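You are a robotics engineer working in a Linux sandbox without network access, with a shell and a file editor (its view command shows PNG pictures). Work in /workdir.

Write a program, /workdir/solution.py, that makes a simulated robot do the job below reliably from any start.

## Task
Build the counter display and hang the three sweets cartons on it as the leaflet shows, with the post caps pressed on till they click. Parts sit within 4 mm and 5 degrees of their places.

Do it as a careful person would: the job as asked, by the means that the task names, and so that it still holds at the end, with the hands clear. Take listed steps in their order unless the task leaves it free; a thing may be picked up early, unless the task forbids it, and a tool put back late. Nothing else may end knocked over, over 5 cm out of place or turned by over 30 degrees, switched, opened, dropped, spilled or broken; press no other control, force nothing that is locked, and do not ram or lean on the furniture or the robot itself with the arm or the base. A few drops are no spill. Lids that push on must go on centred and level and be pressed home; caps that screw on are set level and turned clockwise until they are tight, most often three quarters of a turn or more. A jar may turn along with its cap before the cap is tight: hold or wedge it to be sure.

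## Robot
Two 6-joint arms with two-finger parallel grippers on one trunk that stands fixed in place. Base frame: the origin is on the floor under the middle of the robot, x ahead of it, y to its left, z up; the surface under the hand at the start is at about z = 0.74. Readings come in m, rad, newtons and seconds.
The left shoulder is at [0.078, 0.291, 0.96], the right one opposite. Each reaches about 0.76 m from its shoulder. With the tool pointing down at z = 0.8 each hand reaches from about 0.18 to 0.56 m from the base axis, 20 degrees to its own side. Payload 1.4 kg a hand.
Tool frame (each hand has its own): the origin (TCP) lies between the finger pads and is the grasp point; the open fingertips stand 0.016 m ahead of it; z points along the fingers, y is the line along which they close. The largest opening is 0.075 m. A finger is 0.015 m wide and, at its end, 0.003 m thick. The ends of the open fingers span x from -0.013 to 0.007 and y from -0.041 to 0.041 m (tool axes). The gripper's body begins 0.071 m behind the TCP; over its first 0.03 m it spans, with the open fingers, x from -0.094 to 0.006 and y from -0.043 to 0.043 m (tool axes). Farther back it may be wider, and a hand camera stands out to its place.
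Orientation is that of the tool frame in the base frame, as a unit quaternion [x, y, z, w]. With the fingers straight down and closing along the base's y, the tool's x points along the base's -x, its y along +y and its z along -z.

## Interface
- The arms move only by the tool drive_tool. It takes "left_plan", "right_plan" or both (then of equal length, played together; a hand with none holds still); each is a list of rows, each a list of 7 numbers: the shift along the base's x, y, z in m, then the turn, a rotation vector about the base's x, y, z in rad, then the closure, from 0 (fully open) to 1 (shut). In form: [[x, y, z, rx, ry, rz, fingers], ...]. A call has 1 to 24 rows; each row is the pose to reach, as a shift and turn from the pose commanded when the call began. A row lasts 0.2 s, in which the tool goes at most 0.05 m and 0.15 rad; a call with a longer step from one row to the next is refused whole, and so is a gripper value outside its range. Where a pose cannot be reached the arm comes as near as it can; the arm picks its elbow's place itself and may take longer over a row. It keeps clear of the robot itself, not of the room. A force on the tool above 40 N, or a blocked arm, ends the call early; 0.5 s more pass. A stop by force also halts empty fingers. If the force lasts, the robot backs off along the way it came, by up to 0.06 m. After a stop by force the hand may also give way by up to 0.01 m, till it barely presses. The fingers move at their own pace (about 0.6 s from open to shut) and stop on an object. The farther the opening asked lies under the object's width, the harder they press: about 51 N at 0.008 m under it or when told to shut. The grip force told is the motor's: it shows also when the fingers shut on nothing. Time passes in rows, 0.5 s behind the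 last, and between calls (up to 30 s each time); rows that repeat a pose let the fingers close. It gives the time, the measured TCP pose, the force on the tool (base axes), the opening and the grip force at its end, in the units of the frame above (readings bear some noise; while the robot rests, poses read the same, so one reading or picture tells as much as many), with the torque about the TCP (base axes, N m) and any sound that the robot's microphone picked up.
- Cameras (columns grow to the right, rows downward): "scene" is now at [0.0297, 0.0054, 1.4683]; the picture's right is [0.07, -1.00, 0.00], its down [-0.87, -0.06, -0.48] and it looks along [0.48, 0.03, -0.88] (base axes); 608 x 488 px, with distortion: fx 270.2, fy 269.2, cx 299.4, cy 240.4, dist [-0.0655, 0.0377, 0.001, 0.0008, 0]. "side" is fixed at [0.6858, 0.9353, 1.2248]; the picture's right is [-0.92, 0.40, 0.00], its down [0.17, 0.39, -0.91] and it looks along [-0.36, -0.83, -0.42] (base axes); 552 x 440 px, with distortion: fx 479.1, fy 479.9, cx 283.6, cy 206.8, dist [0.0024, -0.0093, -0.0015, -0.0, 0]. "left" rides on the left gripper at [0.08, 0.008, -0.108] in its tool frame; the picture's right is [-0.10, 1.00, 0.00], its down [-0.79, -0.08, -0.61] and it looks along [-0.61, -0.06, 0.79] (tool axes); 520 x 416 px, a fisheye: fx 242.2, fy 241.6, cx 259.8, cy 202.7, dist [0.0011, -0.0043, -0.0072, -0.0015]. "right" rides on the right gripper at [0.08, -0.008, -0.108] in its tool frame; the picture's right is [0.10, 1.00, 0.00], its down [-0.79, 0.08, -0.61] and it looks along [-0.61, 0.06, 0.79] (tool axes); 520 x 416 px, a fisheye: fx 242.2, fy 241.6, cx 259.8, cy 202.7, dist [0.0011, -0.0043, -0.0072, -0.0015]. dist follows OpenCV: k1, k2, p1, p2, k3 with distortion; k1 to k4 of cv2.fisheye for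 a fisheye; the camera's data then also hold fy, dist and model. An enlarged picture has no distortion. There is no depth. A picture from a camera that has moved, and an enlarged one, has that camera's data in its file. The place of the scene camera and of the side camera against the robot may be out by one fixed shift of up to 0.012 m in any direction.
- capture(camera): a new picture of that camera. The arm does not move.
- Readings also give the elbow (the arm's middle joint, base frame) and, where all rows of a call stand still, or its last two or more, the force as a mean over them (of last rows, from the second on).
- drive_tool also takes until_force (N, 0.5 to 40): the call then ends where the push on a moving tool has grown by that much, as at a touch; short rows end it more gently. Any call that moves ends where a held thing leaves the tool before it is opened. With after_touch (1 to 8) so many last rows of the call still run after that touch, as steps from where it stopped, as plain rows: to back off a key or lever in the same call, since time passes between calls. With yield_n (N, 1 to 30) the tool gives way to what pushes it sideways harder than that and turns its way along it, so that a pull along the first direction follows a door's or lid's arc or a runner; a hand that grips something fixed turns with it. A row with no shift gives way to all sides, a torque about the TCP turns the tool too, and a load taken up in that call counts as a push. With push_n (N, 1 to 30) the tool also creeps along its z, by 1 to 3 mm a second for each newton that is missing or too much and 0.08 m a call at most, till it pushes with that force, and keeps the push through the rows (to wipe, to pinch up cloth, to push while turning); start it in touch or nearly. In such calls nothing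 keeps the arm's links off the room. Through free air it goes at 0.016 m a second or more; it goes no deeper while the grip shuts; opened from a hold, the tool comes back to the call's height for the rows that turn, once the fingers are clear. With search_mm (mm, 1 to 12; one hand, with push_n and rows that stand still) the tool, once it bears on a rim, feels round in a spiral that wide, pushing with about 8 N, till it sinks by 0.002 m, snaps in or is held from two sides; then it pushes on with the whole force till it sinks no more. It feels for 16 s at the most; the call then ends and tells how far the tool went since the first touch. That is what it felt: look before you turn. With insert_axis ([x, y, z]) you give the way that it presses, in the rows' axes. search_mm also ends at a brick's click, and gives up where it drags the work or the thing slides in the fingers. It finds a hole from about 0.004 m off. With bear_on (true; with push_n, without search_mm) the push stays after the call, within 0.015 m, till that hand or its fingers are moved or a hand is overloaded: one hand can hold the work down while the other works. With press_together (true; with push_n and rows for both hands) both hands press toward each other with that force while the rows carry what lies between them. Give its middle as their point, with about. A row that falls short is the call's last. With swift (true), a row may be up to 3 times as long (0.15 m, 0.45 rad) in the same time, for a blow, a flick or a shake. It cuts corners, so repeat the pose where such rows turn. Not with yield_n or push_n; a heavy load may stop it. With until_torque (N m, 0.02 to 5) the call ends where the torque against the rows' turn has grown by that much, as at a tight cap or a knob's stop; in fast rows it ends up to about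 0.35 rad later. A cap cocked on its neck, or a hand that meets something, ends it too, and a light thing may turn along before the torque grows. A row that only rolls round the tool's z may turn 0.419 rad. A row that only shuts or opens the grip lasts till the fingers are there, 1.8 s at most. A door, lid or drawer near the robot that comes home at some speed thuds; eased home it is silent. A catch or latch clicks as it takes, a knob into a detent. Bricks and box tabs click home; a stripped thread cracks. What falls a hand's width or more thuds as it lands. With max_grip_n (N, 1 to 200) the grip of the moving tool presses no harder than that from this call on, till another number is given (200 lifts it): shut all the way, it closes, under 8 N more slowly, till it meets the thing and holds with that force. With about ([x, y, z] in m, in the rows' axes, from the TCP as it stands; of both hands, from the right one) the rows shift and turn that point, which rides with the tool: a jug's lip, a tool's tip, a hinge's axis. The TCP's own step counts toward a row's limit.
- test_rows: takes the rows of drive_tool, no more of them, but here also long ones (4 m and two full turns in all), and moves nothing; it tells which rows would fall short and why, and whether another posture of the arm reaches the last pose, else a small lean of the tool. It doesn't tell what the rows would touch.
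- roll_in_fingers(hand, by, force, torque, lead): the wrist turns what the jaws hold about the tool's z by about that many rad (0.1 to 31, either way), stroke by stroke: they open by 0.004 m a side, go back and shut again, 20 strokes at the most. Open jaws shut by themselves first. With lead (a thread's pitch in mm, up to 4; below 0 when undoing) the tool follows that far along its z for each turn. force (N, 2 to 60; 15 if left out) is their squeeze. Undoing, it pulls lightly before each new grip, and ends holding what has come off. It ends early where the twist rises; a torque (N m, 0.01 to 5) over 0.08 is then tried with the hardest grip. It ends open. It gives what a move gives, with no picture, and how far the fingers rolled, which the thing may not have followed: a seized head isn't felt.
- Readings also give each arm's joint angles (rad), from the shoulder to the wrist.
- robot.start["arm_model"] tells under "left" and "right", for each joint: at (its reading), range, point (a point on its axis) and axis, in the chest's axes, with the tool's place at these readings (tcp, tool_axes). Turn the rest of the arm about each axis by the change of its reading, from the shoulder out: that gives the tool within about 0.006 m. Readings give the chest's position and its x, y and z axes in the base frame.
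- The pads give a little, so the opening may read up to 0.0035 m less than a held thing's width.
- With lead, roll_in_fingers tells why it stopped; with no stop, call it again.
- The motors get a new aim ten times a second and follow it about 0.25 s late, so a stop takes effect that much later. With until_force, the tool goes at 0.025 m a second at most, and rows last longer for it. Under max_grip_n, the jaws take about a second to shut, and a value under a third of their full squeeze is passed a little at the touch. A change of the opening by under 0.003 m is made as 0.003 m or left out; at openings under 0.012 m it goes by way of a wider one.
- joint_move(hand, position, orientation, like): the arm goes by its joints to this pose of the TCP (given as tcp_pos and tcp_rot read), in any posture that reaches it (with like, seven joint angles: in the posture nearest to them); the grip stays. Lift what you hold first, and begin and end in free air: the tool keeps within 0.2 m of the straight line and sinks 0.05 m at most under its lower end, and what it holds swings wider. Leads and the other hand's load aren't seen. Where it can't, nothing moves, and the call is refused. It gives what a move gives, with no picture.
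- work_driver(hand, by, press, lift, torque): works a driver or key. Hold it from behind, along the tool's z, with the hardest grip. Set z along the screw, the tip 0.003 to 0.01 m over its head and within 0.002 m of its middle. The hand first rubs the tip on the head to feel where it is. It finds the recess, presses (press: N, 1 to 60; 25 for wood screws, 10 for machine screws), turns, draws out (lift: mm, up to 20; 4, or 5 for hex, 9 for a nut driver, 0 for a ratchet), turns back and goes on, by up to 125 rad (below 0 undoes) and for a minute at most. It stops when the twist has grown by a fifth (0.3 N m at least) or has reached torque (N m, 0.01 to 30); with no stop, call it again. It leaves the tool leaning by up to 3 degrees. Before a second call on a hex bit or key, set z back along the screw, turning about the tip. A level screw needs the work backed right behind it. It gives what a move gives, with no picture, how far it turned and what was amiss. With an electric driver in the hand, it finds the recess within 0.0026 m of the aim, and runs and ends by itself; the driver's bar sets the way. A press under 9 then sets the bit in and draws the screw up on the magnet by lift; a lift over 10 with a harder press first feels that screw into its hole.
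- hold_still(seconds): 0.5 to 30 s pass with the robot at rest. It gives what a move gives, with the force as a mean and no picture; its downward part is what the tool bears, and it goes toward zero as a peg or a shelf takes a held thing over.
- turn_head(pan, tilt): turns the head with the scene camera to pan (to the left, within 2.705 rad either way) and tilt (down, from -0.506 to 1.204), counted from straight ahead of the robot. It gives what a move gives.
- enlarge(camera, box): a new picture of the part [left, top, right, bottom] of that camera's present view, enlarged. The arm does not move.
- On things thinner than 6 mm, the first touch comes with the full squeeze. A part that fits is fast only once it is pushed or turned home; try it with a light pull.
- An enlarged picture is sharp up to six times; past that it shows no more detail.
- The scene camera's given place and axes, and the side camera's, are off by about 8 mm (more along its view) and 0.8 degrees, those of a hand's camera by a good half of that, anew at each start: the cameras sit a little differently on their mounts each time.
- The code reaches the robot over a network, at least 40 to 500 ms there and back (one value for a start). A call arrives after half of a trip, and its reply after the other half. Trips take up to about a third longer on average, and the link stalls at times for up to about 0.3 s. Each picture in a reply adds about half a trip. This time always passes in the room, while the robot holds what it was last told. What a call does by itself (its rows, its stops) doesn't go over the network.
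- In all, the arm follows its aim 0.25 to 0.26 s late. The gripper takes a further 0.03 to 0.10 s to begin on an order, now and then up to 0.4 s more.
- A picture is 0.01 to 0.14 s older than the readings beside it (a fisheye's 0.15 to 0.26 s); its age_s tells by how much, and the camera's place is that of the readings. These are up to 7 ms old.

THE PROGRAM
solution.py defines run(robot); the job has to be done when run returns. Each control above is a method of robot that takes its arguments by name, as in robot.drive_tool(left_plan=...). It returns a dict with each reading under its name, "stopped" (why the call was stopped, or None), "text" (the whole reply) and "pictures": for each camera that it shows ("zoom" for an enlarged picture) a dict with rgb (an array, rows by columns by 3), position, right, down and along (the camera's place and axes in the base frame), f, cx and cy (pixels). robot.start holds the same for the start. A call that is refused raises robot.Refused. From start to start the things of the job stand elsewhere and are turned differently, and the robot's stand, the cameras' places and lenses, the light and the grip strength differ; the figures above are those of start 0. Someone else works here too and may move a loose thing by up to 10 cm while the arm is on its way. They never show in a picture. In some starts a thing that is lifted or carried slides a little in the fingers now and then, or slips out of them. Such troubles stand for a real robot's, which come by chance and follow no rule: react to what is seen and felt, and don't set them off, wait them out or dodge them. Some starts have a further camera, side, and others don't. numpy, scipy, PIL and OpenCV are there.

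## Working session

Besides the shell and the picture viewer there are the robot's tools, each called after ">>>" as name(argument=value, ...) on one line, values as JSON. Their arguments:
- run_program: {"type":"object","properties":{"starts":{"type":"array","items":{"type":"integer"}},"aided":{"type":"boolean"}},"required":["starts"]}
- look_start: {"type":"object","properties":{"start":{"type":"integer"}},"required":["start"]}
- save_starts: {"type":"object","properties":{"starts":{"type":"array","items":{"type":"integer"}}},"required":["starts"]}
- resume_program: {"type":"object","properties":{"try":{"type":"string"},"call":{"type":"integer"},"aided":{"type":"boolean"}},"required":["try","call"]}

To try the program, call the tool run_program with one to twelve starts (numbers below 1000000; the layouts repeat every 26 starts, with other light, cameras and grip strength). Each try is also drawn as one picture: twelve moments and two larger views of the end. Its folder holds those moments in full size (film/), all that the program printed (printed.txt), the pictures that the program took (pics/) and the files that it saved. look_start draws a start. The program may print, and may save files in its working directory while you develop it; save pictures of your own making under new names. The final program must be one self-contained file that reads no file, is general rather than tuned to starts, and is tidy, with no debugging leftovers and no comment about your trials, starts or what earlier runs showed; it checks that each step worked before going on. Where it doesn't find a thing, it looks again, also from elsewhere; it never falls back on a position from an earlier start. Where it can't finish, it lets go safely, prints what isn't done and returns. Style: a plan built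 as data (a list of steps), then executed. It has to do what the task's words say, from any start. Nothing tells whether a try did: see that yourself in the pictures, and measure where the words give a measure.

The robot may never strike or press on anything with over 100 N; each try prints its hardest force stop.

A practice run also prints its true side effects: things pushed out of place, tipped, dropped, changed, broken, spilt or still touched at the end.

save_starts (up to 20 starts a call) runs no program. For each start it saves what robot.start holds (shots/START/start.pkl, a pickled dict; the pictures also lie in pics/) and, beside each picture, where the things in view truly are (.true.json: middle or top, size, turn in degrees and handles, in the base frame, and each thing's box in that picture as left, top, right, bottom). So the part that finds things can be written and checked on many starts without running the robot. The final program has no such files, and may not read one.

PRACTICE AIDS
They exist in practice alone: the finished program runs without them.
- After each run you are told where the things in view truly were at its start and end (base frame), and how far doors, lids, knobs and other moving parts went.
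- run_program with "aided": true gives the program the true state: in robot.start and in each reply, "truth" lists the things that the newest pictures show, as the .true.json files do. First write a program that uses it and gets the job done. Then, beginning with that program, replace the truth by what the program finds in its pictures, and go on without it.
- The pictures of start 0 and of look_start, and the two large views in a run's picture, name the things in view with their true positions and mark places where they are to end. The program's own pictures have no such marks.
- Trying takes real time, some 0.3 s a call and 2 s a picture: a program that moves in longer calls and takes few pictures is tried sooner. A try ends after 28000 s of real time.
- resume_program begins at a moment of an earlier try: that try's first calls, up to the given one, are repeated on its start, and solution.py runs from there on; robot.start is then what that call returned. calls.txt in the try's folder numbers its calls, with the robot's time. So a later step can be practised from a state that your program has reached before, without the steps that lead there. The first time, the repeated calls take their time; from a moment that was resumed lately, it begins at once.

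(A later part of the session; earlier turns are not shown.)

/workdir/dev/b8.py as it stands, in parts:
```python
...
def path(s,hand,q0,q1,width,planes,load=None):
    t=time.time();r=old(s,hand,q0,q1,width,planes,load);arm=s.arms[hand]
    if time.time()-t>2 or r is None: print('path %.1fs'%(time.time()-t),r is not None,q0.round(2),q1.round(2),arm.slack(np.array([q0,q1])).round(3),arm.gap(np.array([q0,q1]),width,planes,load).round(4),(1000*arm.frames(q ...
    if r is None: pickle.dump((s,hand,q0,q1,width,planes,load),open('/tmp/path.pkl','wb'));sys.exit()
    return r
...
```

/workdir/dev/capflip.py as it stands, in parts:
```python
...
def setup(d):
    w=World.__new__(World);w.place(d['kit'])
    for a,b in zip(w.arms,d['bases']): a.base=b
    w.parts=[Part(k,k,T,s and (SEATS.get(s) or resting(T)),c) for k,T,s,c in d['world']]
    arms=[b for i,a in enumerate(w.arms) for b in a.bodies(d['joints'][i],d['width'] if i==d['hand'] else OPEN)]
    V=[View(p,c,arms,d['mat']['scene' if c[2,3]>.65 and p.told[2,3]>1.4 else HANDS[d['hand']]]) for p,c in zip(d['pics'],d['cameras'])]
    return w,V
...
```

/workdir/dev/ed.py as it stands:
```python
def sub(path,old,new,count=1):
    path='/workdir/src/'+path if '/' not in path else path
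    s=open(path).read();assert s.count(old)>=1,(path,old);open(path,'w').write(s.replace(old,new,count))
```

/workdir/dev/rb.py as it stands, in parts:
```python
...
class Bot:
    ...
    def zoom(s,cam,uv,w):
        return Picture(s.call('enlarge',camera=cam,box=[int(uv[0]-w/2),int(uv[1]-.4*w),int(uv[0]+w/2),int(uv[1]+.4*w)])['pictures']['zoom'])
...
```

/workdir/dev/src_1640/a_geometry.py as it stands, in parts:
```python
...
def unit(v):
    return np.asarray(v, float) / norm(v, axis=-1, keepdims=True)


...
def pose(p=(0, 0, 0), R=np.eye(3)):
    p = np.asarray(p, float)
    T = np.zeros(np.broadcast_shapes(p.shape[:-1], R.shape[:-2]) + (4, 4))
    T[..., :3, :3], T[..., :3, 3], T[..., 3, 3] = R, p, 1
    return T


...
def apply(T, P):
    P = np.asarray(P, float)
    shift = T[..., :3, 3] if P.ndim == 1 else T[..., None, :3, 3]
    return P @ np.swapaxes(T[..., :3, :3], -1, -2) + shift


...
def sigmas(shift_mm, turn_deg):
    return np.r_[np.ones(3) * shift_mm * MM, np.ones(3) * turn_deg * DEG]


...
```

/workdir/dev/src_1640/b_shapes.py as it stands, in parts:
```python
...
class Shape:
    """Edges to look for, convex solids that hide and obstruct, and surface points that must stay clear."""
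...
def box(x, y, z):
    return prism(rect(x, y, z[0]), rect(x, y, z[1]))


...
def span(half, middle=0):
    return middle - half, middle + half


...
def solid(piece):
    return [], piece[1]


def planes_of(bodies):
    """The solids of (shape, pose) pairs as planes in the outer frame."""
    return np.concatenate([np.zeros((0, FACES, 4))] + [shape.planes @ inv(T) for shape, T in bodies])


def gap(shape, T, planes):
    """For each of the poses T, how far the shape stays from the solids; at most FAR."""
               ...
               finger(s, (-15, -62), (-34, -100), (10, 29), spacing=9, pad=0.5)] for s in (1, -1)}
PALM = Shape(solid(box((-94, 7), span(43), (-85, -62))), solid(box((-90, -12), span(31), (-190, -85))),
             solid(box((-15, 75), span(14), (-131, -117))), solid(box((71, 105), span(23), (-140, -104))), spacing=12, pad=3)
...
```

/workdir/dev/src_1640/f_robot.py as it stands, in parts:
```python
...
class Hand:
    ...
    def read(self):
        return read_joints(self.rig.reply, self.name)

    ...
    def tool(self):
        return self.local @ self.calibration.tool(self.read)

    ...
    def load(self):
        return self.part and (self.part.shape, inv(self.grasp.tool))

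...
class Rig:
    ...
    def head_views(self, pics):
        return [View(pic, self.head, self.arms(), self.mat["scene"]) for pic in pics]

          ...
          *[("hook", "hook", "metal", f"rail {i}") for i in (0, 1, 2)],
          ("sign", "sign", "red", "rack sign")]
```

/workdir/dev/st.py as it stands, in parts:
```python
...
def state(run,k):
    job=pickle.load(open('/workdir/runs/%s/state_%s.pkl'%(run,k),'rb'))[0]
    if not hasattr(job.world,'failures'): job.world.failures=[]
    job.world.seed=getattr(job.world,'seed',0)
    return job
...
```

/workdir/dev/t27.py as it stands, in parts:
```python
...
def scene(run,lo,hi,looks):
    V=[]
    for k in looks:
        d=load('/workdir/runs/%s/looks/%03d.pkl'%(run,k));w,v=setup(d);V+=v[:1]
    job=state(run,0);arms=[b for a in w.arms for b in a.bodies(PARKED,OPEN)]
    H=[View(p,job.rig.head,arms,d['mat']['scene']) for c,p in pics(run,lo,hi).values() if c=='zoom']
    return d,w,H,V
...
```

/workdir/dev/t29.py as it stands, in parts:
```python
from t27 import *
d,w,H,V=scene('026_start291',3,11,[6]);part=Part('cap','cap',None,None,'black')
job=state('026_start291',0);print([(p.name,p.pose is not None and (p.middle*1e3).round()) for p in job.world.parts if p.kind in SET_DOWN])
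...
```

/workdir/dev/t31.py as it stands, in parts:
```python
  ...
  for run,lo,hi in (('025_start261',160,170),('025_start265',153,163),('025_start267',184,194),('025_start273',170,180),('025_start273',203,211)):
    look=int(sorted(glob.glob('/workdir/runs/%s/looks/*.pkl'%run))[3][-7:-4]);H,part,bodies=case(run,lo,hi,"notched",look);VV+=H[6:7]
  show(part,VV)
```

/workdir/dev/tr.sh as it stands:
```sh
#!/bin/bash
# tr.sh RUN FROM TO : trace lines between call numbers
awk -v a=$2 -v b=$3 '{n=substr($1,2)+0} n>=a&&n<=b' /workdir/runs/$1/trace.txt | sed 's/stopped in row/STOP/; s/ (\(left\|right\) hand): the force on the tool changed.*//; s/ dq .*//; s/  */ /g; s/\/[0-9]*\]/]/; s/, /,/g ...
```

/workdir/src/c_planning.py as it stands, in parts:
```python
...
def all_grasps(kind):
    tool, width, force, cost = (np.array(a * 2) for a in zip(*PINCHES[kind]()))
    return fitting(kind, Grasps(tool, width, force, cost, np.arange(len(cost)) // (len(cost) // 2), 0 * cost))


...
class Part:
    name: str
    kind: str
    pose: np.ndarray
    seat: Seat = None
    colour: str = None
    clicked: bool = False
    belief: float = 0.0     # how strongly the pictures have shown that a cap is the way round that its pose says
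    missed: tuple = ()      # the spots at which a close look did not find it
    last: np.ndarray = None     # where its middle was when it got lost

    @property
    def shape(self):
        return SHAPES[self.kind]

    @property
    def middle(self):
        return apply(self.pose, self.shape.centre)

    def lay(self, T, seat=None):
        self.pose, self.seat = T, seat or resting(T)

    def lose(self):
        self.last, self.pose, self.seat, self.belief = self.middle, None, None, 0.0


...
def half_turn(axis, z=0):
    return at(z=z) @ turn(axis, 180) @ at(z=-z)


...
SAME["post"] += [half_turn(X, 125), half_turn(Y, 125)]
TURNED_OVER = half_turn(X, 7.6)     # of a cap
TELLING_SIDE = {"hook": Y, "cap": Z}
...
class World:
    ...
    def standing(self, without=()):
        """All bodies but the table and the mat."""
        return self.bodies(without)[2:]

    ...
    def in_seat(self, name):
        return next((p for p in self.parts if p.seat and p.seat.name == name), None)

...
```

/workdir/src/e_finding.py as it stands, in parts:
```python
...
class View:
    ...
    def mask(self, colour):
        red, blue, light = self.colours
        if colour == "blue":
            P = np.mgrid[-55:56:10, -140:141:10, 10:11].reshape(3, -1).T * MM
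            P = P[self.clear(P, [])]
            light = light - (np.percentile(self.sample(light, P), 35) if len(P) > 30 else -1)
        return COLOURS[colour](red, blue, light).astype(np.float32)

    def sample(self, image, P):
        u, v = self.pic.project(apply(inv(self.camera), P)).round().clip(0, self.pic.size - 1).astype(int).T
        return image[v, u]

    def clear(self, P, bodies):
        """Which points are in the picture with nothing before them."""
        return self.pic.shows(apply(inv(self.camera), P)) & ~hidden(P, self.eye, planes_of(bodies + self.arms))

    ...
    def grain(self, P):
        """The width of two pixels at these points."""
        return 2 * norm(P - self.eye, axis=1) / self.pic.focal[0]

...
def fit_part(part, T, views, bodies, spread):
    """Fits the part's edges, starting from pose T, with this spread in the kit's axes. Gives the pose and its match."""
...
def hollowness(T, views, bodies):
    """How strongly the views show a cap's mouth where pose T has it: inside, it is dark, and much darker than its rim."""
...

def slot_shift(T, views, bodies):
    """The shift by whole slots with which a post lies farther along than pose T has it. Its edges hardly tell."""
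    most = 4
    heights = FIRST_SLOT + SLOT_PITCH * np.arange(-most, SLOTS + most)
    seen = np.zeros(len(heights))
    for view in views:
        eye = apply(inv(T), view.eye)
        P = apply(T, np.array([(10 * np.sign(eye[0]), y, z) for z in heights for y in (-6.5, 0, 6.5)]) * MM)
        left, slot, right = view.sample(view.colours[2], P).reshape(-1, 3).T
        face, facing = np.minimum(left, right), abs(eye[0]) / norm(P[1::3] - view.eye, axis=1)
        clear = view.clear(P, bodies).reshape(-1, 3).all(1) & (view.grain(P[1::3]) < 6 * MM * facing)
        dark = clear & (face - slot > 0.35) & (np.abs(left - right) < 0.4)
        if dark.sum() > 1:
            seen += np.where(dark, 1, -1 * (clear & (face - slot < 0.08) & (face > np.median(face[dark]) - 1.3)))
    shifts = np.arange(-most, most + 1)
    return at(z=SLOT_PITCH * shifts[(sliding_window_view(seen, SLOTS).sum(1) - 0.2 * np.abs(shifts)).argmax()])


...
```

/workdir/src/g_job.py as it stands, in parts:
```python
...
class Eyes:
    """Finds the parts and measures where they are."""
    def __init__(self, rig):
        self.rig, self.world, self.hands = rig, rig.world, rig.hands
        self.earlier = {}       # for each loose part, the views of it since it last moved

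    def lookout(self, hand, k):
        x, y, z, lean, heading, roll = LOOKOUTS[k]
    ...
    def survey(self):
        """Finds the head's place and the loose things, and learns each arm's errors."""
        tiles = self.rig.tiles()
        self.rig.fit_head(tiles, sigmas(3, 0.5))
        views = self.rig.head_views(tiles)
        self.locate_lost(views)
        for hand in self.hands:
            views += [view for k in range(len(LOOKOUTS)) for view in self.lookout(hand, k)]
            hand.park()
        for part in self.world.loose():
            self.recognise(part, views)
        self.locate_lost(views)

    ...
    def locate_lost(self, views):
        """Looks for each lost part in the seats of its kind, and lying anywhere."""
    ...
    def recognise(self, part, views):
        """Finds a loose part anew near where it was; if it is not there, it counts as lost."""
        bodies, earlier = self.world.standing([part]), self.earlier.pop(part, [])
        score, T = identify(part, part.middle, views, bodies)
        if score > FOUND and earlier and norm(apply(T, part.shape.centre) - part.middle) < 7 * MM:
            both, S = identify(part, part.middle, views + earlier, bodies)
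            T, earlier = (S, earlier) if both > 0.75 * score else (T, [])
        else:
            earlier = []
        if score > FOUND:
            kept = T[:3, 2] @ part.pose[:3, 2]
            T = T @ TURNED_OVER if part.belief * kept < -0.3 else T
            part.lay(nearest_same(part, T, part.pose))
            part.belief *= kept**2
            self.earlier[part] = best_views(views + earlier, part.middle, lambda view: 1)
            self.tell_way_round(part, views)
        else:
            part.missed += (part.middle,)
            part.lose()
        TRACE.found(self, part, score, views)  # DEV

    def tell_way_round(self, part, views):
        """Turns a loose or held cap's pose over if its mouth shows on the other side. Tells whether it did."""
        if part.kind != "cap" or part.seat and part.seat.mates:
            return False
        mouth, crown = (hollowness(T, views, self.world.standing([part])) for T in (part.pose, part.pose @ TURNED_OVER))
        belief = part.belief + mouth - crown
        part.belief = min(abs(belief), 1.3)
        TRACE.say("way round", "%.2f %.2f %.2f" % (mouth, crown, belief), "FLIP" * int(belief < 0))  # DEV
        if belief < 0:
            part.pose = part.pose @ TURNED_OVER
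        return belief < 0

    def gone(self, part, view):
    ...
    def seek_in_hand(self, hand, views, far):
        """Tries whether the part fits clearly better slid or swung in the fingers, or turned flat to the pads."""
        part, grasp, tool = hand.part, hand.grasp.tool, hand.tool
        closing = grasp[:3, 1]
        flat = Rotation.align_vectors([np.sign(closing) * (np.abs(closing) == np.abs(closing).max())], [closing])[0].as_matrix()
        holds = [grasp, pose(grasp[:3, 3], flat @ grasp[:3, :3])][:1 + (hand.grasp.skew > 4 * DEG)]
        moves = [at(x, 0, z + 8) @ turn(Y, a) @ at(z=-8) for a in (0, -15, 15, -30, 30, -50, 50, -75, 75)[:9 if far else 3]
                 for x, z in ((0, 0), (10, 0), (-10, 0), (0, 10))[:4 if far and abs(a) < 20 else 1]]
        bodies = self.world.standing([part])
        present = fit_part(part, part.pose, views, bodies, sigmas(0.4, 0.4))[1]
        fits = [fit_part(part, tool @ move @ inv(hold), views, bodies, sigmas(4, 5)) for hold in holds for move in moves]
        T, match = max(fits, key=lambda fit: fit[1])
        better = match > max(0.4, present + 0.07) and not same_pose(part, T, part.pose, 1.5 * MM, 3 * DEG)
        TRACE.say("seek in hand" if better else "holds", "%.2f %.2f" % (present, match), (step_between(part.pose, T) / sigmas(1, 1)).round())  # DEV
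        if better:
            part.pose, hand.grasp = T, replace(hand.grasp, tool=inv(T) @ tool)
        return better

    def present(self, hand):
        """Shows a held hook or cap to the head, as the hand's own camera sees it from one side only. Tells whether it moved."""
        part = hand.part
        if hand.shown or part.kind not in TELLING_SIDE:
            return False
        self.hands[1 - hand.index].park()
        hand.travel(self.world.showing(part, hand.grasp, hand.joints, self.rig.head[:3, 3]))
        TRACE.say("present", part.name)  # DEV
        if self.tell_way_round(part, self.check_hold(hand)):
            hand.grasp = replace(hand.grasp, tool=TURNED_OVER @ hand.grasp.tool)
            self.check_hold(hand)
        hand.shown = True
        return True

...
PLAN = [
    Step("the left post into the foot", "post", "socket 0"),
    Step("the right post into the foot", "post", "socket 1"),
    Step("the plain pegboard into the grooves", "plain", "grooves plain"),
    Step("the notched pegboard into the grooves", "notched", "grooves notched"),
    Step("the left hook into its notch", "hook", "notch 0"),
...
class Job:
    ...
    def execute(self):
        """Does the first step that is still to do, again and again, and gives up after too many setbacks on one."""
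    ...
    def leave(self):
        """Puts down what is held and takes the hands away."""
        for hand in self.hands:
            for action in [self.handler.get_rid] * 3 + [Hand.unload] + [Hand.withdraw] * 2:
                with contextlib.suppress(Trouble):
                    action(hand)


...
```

```bash
cd /workdir; PYTHONPATH=dev python3 - <<'E'
from ed import sub
f='src/g_job.py'
sub(f,'''        T, match = max(fits, key=lambda fit: fit[1])
''','''        T, match = max(fits, key=lambda fit: fit[1] - (gap(PADS, tool[None], planes_of([(part.shape, fit[0])]))[0] > 0))
''')
sub('src/b_shapes.py','''PALM = Shape(''','''PADS = Shape(solid(box((-7, 7), span(0.5), (-15, 16))), spacing=2)      # the space midway between them
PALM = Shape(''')
sub('src/b_shapes.py','the space midway between them','the space midway between the pads')
E
cat dev/main_resume.py; cat dev/resume.txt; sed -n 1,58p src/b_shapes.py
```

```text
import sys; sys.path[:0]=['/workdir/src','/workdir/dev']
from g_job import *
def run(robot):
    path,last=open('/workdir/dev/resume.txt').read().split()
    job=TRACE.load(robot,'/workdir/runs/'+path);Eyes.survey=lambda self:None
    job.world.failures=getattr(job.world,"failures",[]);job.plan=PLAN[:int(last)];job.execute();job.leave()
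017_start106/state_8.pkl 15
from a_geometry import *  # DEV


# ---------------------------------------------------------------- shapes

FACES, GROUP = 12, 16
FAR = 0.04
BATCH = 250     # poses or points that are worked on at once, to spare memory


class Shape:
    """Edges to look for, convex solids that hide and obstruct, and surface points that must stay clear."""

    def __init__(self, *pieces, spacing=10, pad=0):
        edges = [e for edges, _ in pieces for e in edges]
        self.edges = np.array([e[:2] for e in edges], float).reshape(-1, 2, 3) * MM
        self.radii = np.array([e[2] if len(e) > 2 else 0 for e in edges]) * MM
        hulls = [ConvexHull(np.array(v, float) * MM) for _, solids in pieces for v in solids]
        self.planes = np.array([self._planes(h) for h in hulls]).reshape(-1, FACES, 4)
        self.corners = np.vstack([h.points for h in hulls] or [self.edges.reshape(-1, 3)])
        self.hulls = [h.points for h in hulls]
        self.centre = (self.corners.min(0) + self.corners.max(0)) / 2
        self.radius = norm(self.corners - self.centre, axis=1).max()
        self.pad = pad * MM
        if hulls:
            groups = np.array(self._groups(np.vstack([self._skin(h, spacing * MM) for h in hulls])))
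            self.points = groups.reshape(-1, 3)
            self.groups = np.ascontiguousarray(np.insert(groups, 3, 1, axis=2).transpose(0, 2, 1), np.float32)
            self.middles = self.groups.mean(2)
            self.spreads = norm(self.groups - self.middles[..., None], axis=1).max(1)

    def bare(self):
        """The same shape with no edges to look for."""
        other = copy.copy(self)
        other.edges, other.radii = self.edges[:0], self.radii[:0]
        return other

    @staticmethod
    def _planes(hull):
        bounds = np.vstack([np.c_[np.eye(3), -hull.max_bound], np.c_[-np.eye(3), hull.min_bound]])
        planes = np.unique(hull.equations.round(6) + 0.0, axis=0)
        extra = [b for b in bounds if (planes[:, :3] @ b[:3]).max() < 0.999]
        return np.resize(np.vstack([planes, *extra]), (FACES, 4))

    @staticmethod
    def _skin(hull, spacing):
        found = []
        for a, b, c in hull.points[hull.simplices]:
            for u in np.linspace(0, 1, int(max(norm(b - a), norm(c - a)) / spacing * 2) + 2):
                found.append(np.linspace(a + u * (b - a), a + u * (c - a), int(u * norm(c - b) / spacing * 2) + 2))
        found = np.vstack(found)
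        depth = np.sort(found @ Shape._planes(hull)[:, :3].T + Shape._planes(hull)[:, 3], axis=1)
        found = found[np.argsort(-(depth > -1e-6).sum(1), kind="stable")]
        return np.vstack([hull.points, found[np.unique((found / spacing).round(), axis=0, return_index=True)[1]]])

    @staticmethod
    def _groups(points):
        if len(points) <= GROUP:
```

```bash
cd /workdir; PYTHONPATH=dev python3 - <<'E'
from ed import sub
f='src/g_job.py'
sub(f,'''        present = fit_part(part, part.pose, views, bodies, sigmas(0.4, 0.4))[1]
        fits = [fit_part(part, tool @ move @ inv(hold), views, bodies, sigmas(4, 5)) for hold in holds for move in moves]
        T, match = max(fits, key=lambda fit: fit[1] - (gap(PADS, tool[None], planes_of([(part.shape, fit[0])]))[0] > 0))
''','''
        def between_pads(start, spread):
            T, match = fit_part(part, start, views, bodies, spread)
            return T, match * (gap(PADS, tool[None], planes_of([(part.shape, T)]))[0] < MM)

        present = between_pads(part.pose, sigmas(0.4, 0.4))[1]
        T, match = max((between_pads(tool @ move @ inv(hold), sigmas(4, 5)) for hold in holds for move in moves), key=lambda fit: fit[1])
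''')
E
cat > dev/main_resume.py <<'E'
import sys; sys.path[:0]=['/workdir/src','/workdir/dev']
from g_job import *
def run(robot):
    path,last,*lost=open('/workdir/dev/resume.txt').read().split()
    job=TRACE.load(robot,'/workdir/runs/'+path);Eyes.survey=lambda self:None
    job.world.grasps={kind: all_grasps(kind) for kind in PINCHES}
    for p in job.world.parts:
        if p.kind in lost: p.lose()
    job.plan=PLAN[:int(last)];job.execute();job.leave()
E
echo "026_start292/state_7.pkl 8 sign" > dev/resume.txt; cp dev/main_resume.py solution.py; sed -n 319,324p runs/026_start292/calls.txt | cut -c1-100
```

```text
319 474.7 s drive_tool
320 475.7 s drive_tool
321 478.9 s drive_tool
322 479.1 s enlarge
323 479.3 s enlarge
324 479.5 s enlarge
```

>>> resume_program(try="026_start292", call=321, aided=true)

```text
start 292: the program ran to its end; ended at 550 s after 60 calls; force stops 0; side effects: none; picture: runs/027_start292/film.png
truly, at the start (base frame, m): grooved post middle [0.51, -0.15, 0.874], turned -90.0 degrees; grooved post middle [0.51, -0.24, 0.874], turned -90.0 degrees; plain pegboard middle [0.385, 0.395, 0.784], turned -90.0 degrees; notched pegboard middle [0.475, 0.395, 0.791], turned -90.0 degrees; header sign middle [0.295, 0.395, 0.774], turned -90.0 degrees; display hook middle [0.388, -0.14, 0.781], turned -90.0 degrees; red sweets carton middle [0.274, 0.002, 0.797], turned -138.0 degrees; display hook middle [0.388, -0.21, 0.781], turned -90.0 degrees; yellow sweets carton middle [0.291, -0.078, 0.797], turned -61.0 degrees; display hook middle [0.388, -0.28, 0.781], turned -90.0 degrees; pink sweets carton middle [0.267, -0.353, 0.797], turned 2.0 degrees; post cap middle [0.213, -0.083, 0.757], turned -140.0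 degrees; post cap middle [0.581, -0.02, 0.752], turned -79.0 degrees; stand board middle [0.385, 0.08, 0.769], turned -90.0 degrees; stand foot middle [0.415, 0.08, 0.771], turned -90.0 degrees
truly, at the end (base frame, m): grooved post middle [0.44, 0.2, 0.884], turned -90.0 degrees; grooved post middle [0.44, -0.04, 0.884], turned -90.0 degrees; plain pegboard middle [0.439, 0.079, 0.829], turned 90.0 degrees; notched pegboard middle [0.44, 0.081, 0.906], turned -90.0 degrees; header sign middle [0.439, 0.079, 0.974], turned -90.0 degrees; display hook middle [0.412, 0.151, 0.922], turned -90.0 degrees; red sweets carton middle [0.274, 0.002, 0.797], turned -138.0 degrees; display hook middle [0.412, 0.08, 0.922], turned -90.0 degrees; yellow sweets carton middle [0.291, -0.078, 0.797], turned -61.0 degrees; display hook middle [0.412, 0.011, 0.922], turned -90.0 degrees; pink sweets carton middle [0.267, -0.353, 0.797], turned 2.0 degrees; post cap middle [0.213, -0.083, 0.757], turned -140.0 degrees; post cap middle [0.459, -0.329, 0.761], turned -38.0 degrees
```

```bash
cd /workdir; dev/tr.sh 027_start292 0 999 170 | grep -v "miss" | sed 's/cam\[[^]]*\]//' | cut -c1-150 | head -24; python3 - <<'E'
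import cv2,glob
f=sorted(glob.glob('/workdir/runs/027_start292/pics/*zoom.png'))
ims=[cv2.resize(cv2.imread(x),(400,320)) for x in (f[2],f[6],f[-1])]
cv2.imwrite('/tmp/a.png',cv2.hconcat(ims))
E
```

```text
[304 0] STATE 7 call 304
[305 0] MEM 114
[313 0] found sign [20.0,189.0,3.0] ERR[0.7,0.3,-0.2] yaw0 tilt 90/90 v0.00 m0.40(t1) v0.66 m0.69(t90) v0.69 m0.66(t90)
[313 0] leg sign 9.9 left at [15.0,-80.0,26.0] z [-0.97,-0.26,0.0] w50 -> air [12.0,57.0,292.0]
[314 489] MEM 208
[317 489] look002 l m0.57/409 
[317 489] found sign [19.0,190.0,2.0] ERR[0.3,0.8,-0.7] yaw0 tilt 90/90 v0.71 m0.75(t90) v0.71 m0.75(t90) v0.71 m0.75(t90)
[318 494] drive left 7 {'until_force': 12} F [0.7,-0.4,0.6] w 0.0624 0.0 
[320 497] drive left 1 {'max_grip_n': 25.0} F [0.0,1.0,1.6] w 0.0492 21.3 
[324 498] look004 l m0.57/547  | sign q0.69 d[0.5 0.0 0.9 -0.2 0.7 0.1] ERR[0.7,0.2,-0.3] yaw0 tilt 89/90
[324 498] leg sign 9.9 left at [15.0,-80.0,26.0] z [-0.97,-0.26,0.0] w50 -> air [12.0,57.0,292.0]
[328 504] look005 l m0.58/429  | sign q0.73 d[-1.0 -0.3 -0.0 -0.0 -0.4 0.4] ERR[0.5,0.6,0.7] yaw1 tilt 27/153
[332 511] look006 r m0.61/173  | sign q0.80 d[-0.2 -2.4 -0.9 0.2 -0.5 -0.1] ERR[4.0,1.1,-0.8] yaw1 tilt 27/153
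[333 515] drive right 7 {'until_force': 12} F [-0.2,-0.9,-0.3] w 0.0195 0.1 
[335 517] drive right 1 {'max_grip_n': 50.0} F [-1.1,-0.6,0.7] w 0.0051 55.3 
[340 523] look007 r m0.57/207  | sign q0.62 d[0.7 1.9 2.0 -0.4 -0.0 -0.3] ERR[1.9,-0.3,0.6] yaw0 tilt 27/153
[340 523] leg sign 0.9 right at [-1.0,34.0,39.0] z [0.0,-0.86,-0.51] w6 -> grooves sign [25.0,0.0,200.0]
[346 528] look008 r m0.55/886  | sign q0.62 d[0.1 1.3 -1.6 0.4 0.4 0.1] ERR[1.3,-0.0,-0.8] yaw-0 tilt 1/179 | post q0.58 d[0.4 -0.1 -0.0 -0.
[353 532] look009 r m0.57/814  | sign q0.70 d[0.6 -0.5 1.3 -0.1 -0.0 0.3] ERR[1.0,0.2,0.0] yaw0 tilt 0/180 | post q0.54 d[-0.1 0.2 -0.0 -0.
[355 536] probe 12.4
[356 539] drive right 5 {'until_force': 10} F [-0.4,0.8,-0.5] w 0.0051 55.3 
[356 539] entered 2.2 short 0
[361 542] look010 r m0.57/351  | sign q0.54 d[-0.5 -0.0 -0.4 0.1 -0.6 -0.0] ERR[1.4,1.4,-1.1] yaw0 tilt 0/180
[361 542] sits sign [-0.5 -0. -0.4 0.1 -0.6 -0. ]
```

View /tmp/a.png

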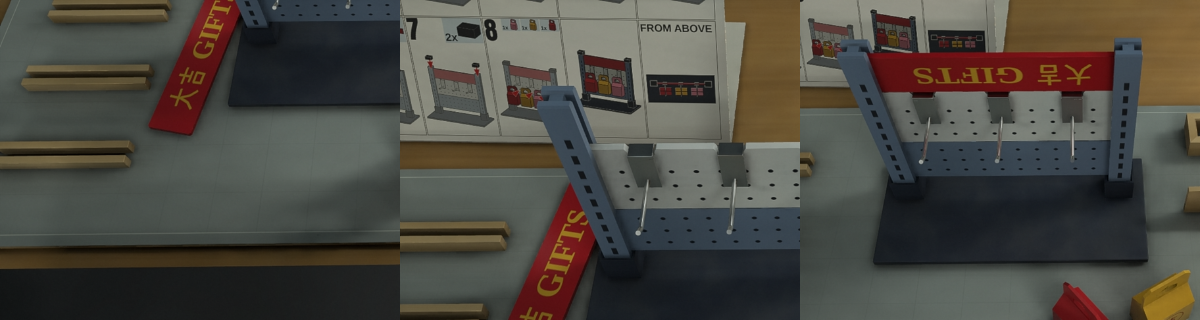

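```bash
cd /workdir; PYTHONPATH=dev python3 - <<'E'
from ed import sub
f='src/e_finding.py'
sub(f,'''def slot_shift(''','''def lettering(T, views, bodies):
    """Where the sign's face is red, on a grid, if the sign is at pose T; nan where no view shows it. Both faces read alike."""
    y, z = np.mgrid[-100:101:2.5, 5:46:2.5].reshape(2, -1)
    total, weight = np.zeros((2, len(y)))
    for view in views:
        facing = unit(apply(inv(T), view.eye))[0]
        P = apply(T, np.c_[np.sign(facing) * np.c_[3 + 0 * y, y], z] * MM)
        detail = view.clear(P, bodies) * (abs(facing) / view.grain(P)) ** 2 * (view.grain(P) < 0.02 * abs(facing))
        total, weight = total + detail * view.sample(view.mask("red"), P), weight + detail
    return total / np.where(weight > 0, weight, np.nan)


def likeness(a, b):
    both = np.isfinite(a + b)
    return np.corrcoef(a[both], b[both])[0, 1] if both.sum() > 200 and a[both].std() * b[both].std() > 0 else 0


def slot_shift(''')
f='src/c_planning.py'
sub(f,'''TURNED_OVER = half_turn(X, 7.6)     # of a cap''','''TURNED_OVER = {"cap": half_turn(X, 7.6), "sign": half_turn(X, 25)}''')
sub(f,'shown that a cap is the way round','shown that it is the way round')
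f='src/g_job.py'
sub(f,'''            T = T @ TURNED_OVER if part.belief * kept < -0.3 else T''','''            T = T @ TURNED_OVER[part.kind] if part.belief * kept < -0.3 else T''')
sub(f,'''tool=TURNED_OVER @ hand''','''tool=TURNED_OVER[part.kind] @ hand''')
sub(f,'''        """Turns a loose or held cap's pose over if its mouth shows on the other side. Tells whether it did."""
        if part.kind != "cap" or part.seat and part.seat.mates:
            return False
        mouth, crown = (hollowness(T, views, self.world.standing([part])) for T in (part.pose, part.pose @ TURNED_OVER))
        belief = part.belief + mouth - crown
        part.belief = min(abs(belief), 1.3)
        TRACE.say("way round", "%.2f %.2f %.2f" % (mouth, crown, belief), "FLIP" * int(belief < 0))  # DEV
        if belief < 0:
            part.pose = part.pose @ TURNED_OVER
        return belief < 0
''','''        """Turns a part's pose over if a cap's mouth or the sign's lettering shows that it is so. Tells whether it did."""
        if part.kind not in TURNED_OVER or part.seat and part.seat.mates:
            return False
        bodies, over = self.world.standing([part]), part.pose @ TURNED_OVER[part.kind]
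        pro, contra = (hollowness(T, views, bodies) if part.kind == "cap" else 2 * likeness(self.lettering, lettering(T, views, bodies))
                       for T in (part.pose, over))
        belief = part.belief + pro - contra
        part.belief = min(abs(belief), 1.3)
        TRACE.say("way round", "%.2f %.2f %.2f" % (pro, contra, belief), "FLIP" * int(belief < 0))  # DEV
        if belief < 0:
            part.pose = over
        return belief < 0
''')
sub(f,'''        views = self.rig.head_views(tiles)
        self.locate_lost(views)
''','''        views, sign = self.rig.head_views(tiles), self.world.in_seat("rack sign")
        self.lettering = lettering(sign.pose, views, self.world.standing([sign]))
        self.locate_lost(views)
''')
sub(f,'''        self.earlier = {}       # for each loose part, the views of it since it last moved
''','''        self.earlier = {}       # for each loose part, the views of it since it last moved
        self.lettering = np.nan     # of the sign, as it stood in its rack
''')
E
cd dev; cat > t32.py <<'E'
from t27 import *
ims=[];L=[]
for run in ('026_start292','026_start291','026_start288','026_start290','025_start260'):
    look=int(sorted(glob.glob('/workdir/runs/%s/looks/*.pkl'%run))[0][-7:-4]);d,w,H,V=scene(run,3,11,[look]);job=state(run,0);w=job.world;s=w.in_seat('rack sign')
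    L.append(lettering(s.pose,H,w.standing([s])))
    out=[]
    for f in sorted(glob.glob('/workdir/runs/%s/looks/*.pkl'%run.replace('026_start292','027_start292'))):
        d=pickle.load(open(f,'rb'))
        if 'sign' not in d['kinds'] and '027' not in f: continue
        w,V=setup(load(f));s=[p for p in w.parts if p.kind=='sign'][0];b=w.standing([s])
        a,c=(lettering(T,V,b) for T in (s.pose,s.pose@TURNED_OVER['sign']));out.append('%.2f/%.2f'%(likeness(L[-1],a),likeness(L[-1],c)))
    print(run,out);ims.append(np.hstack([np.nan_to_num(x,nan=.5).reshape(81,17).T[::-1] for x in (L[-1],a)]))
cv2.imwrite('/tmp/a.png',cv2.resize(np.vstack(ims)*255,None,fx=4,fy=4,interpolation=0))
E
OMP_NUM_THREADS=1 python3 t32.py 2>&1 | tail | cut -c1-200
```

```text
[ WARN:0@5.434] global loadsave.cpp:1063 imwrite_ Unsupported depth image for selected encoder is fallbacked to CV_8U.
026_start292 ['0.39/0.72', '0.42/0.75', '0.44/0.75', '0.00/0.00', '0.00/0.00', '0.42/0.74', '0.37/0.71', '0.36/0.68']
026_start291 ['0.00/0.00', '0.69/0.12', '0.67/0.35', '0.68/0.38', '0.73/0.36']
026_start288 ['0.00/0.00', '0.92/0.16', '0.79/0.35', '0.80/0.36', '0.63/0.40', '0.80/0.42', '0.71/0.44', '0.74/0.42', '0.63/0.39']
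026_start290 ['0.00/0.00', '0.68/0.03', '0.80/0.26', '0.74/0.38', '0.73/0.37', '0.70/0.39']
025_start260 ['0.23/-0.02']
```

View /tmp/a.png

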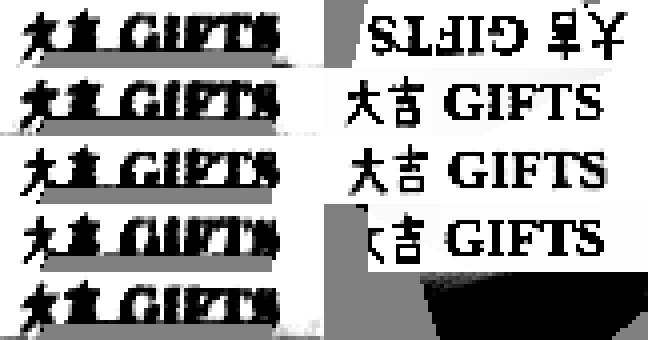

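```bash
cd /workdir/dev; OMP_NUM_THREADS=1 timeout 300 python3 bench2.py 3 17 2>&1 | tail -4 | cut -c1-200; cd ..; cp dev/main_dev.py solution.py
```

```text
3 (0.515 0.08) 8s rows 527s <behind cap 9.0 8.5 7.6> <behind cap 9.0 8.5 7.6> <behind cap 8.5 8.5 7.6> plain:l>air(6) hook:r>rail 0(6) sign:l>air(7) cap:r>table(13) red:r>table(6) 
17 (0.465 0.03) 8s rows 539s <behind pink sweets carton 9.0 2.8 2.8> <behind pink sweets carton 7.7 2.8 2.8> <behind pink sweets carton 2.8 2.8 2.8> plain:l>air(6) sign:l>air(6) cap:r>table(7) cap:r>t
```

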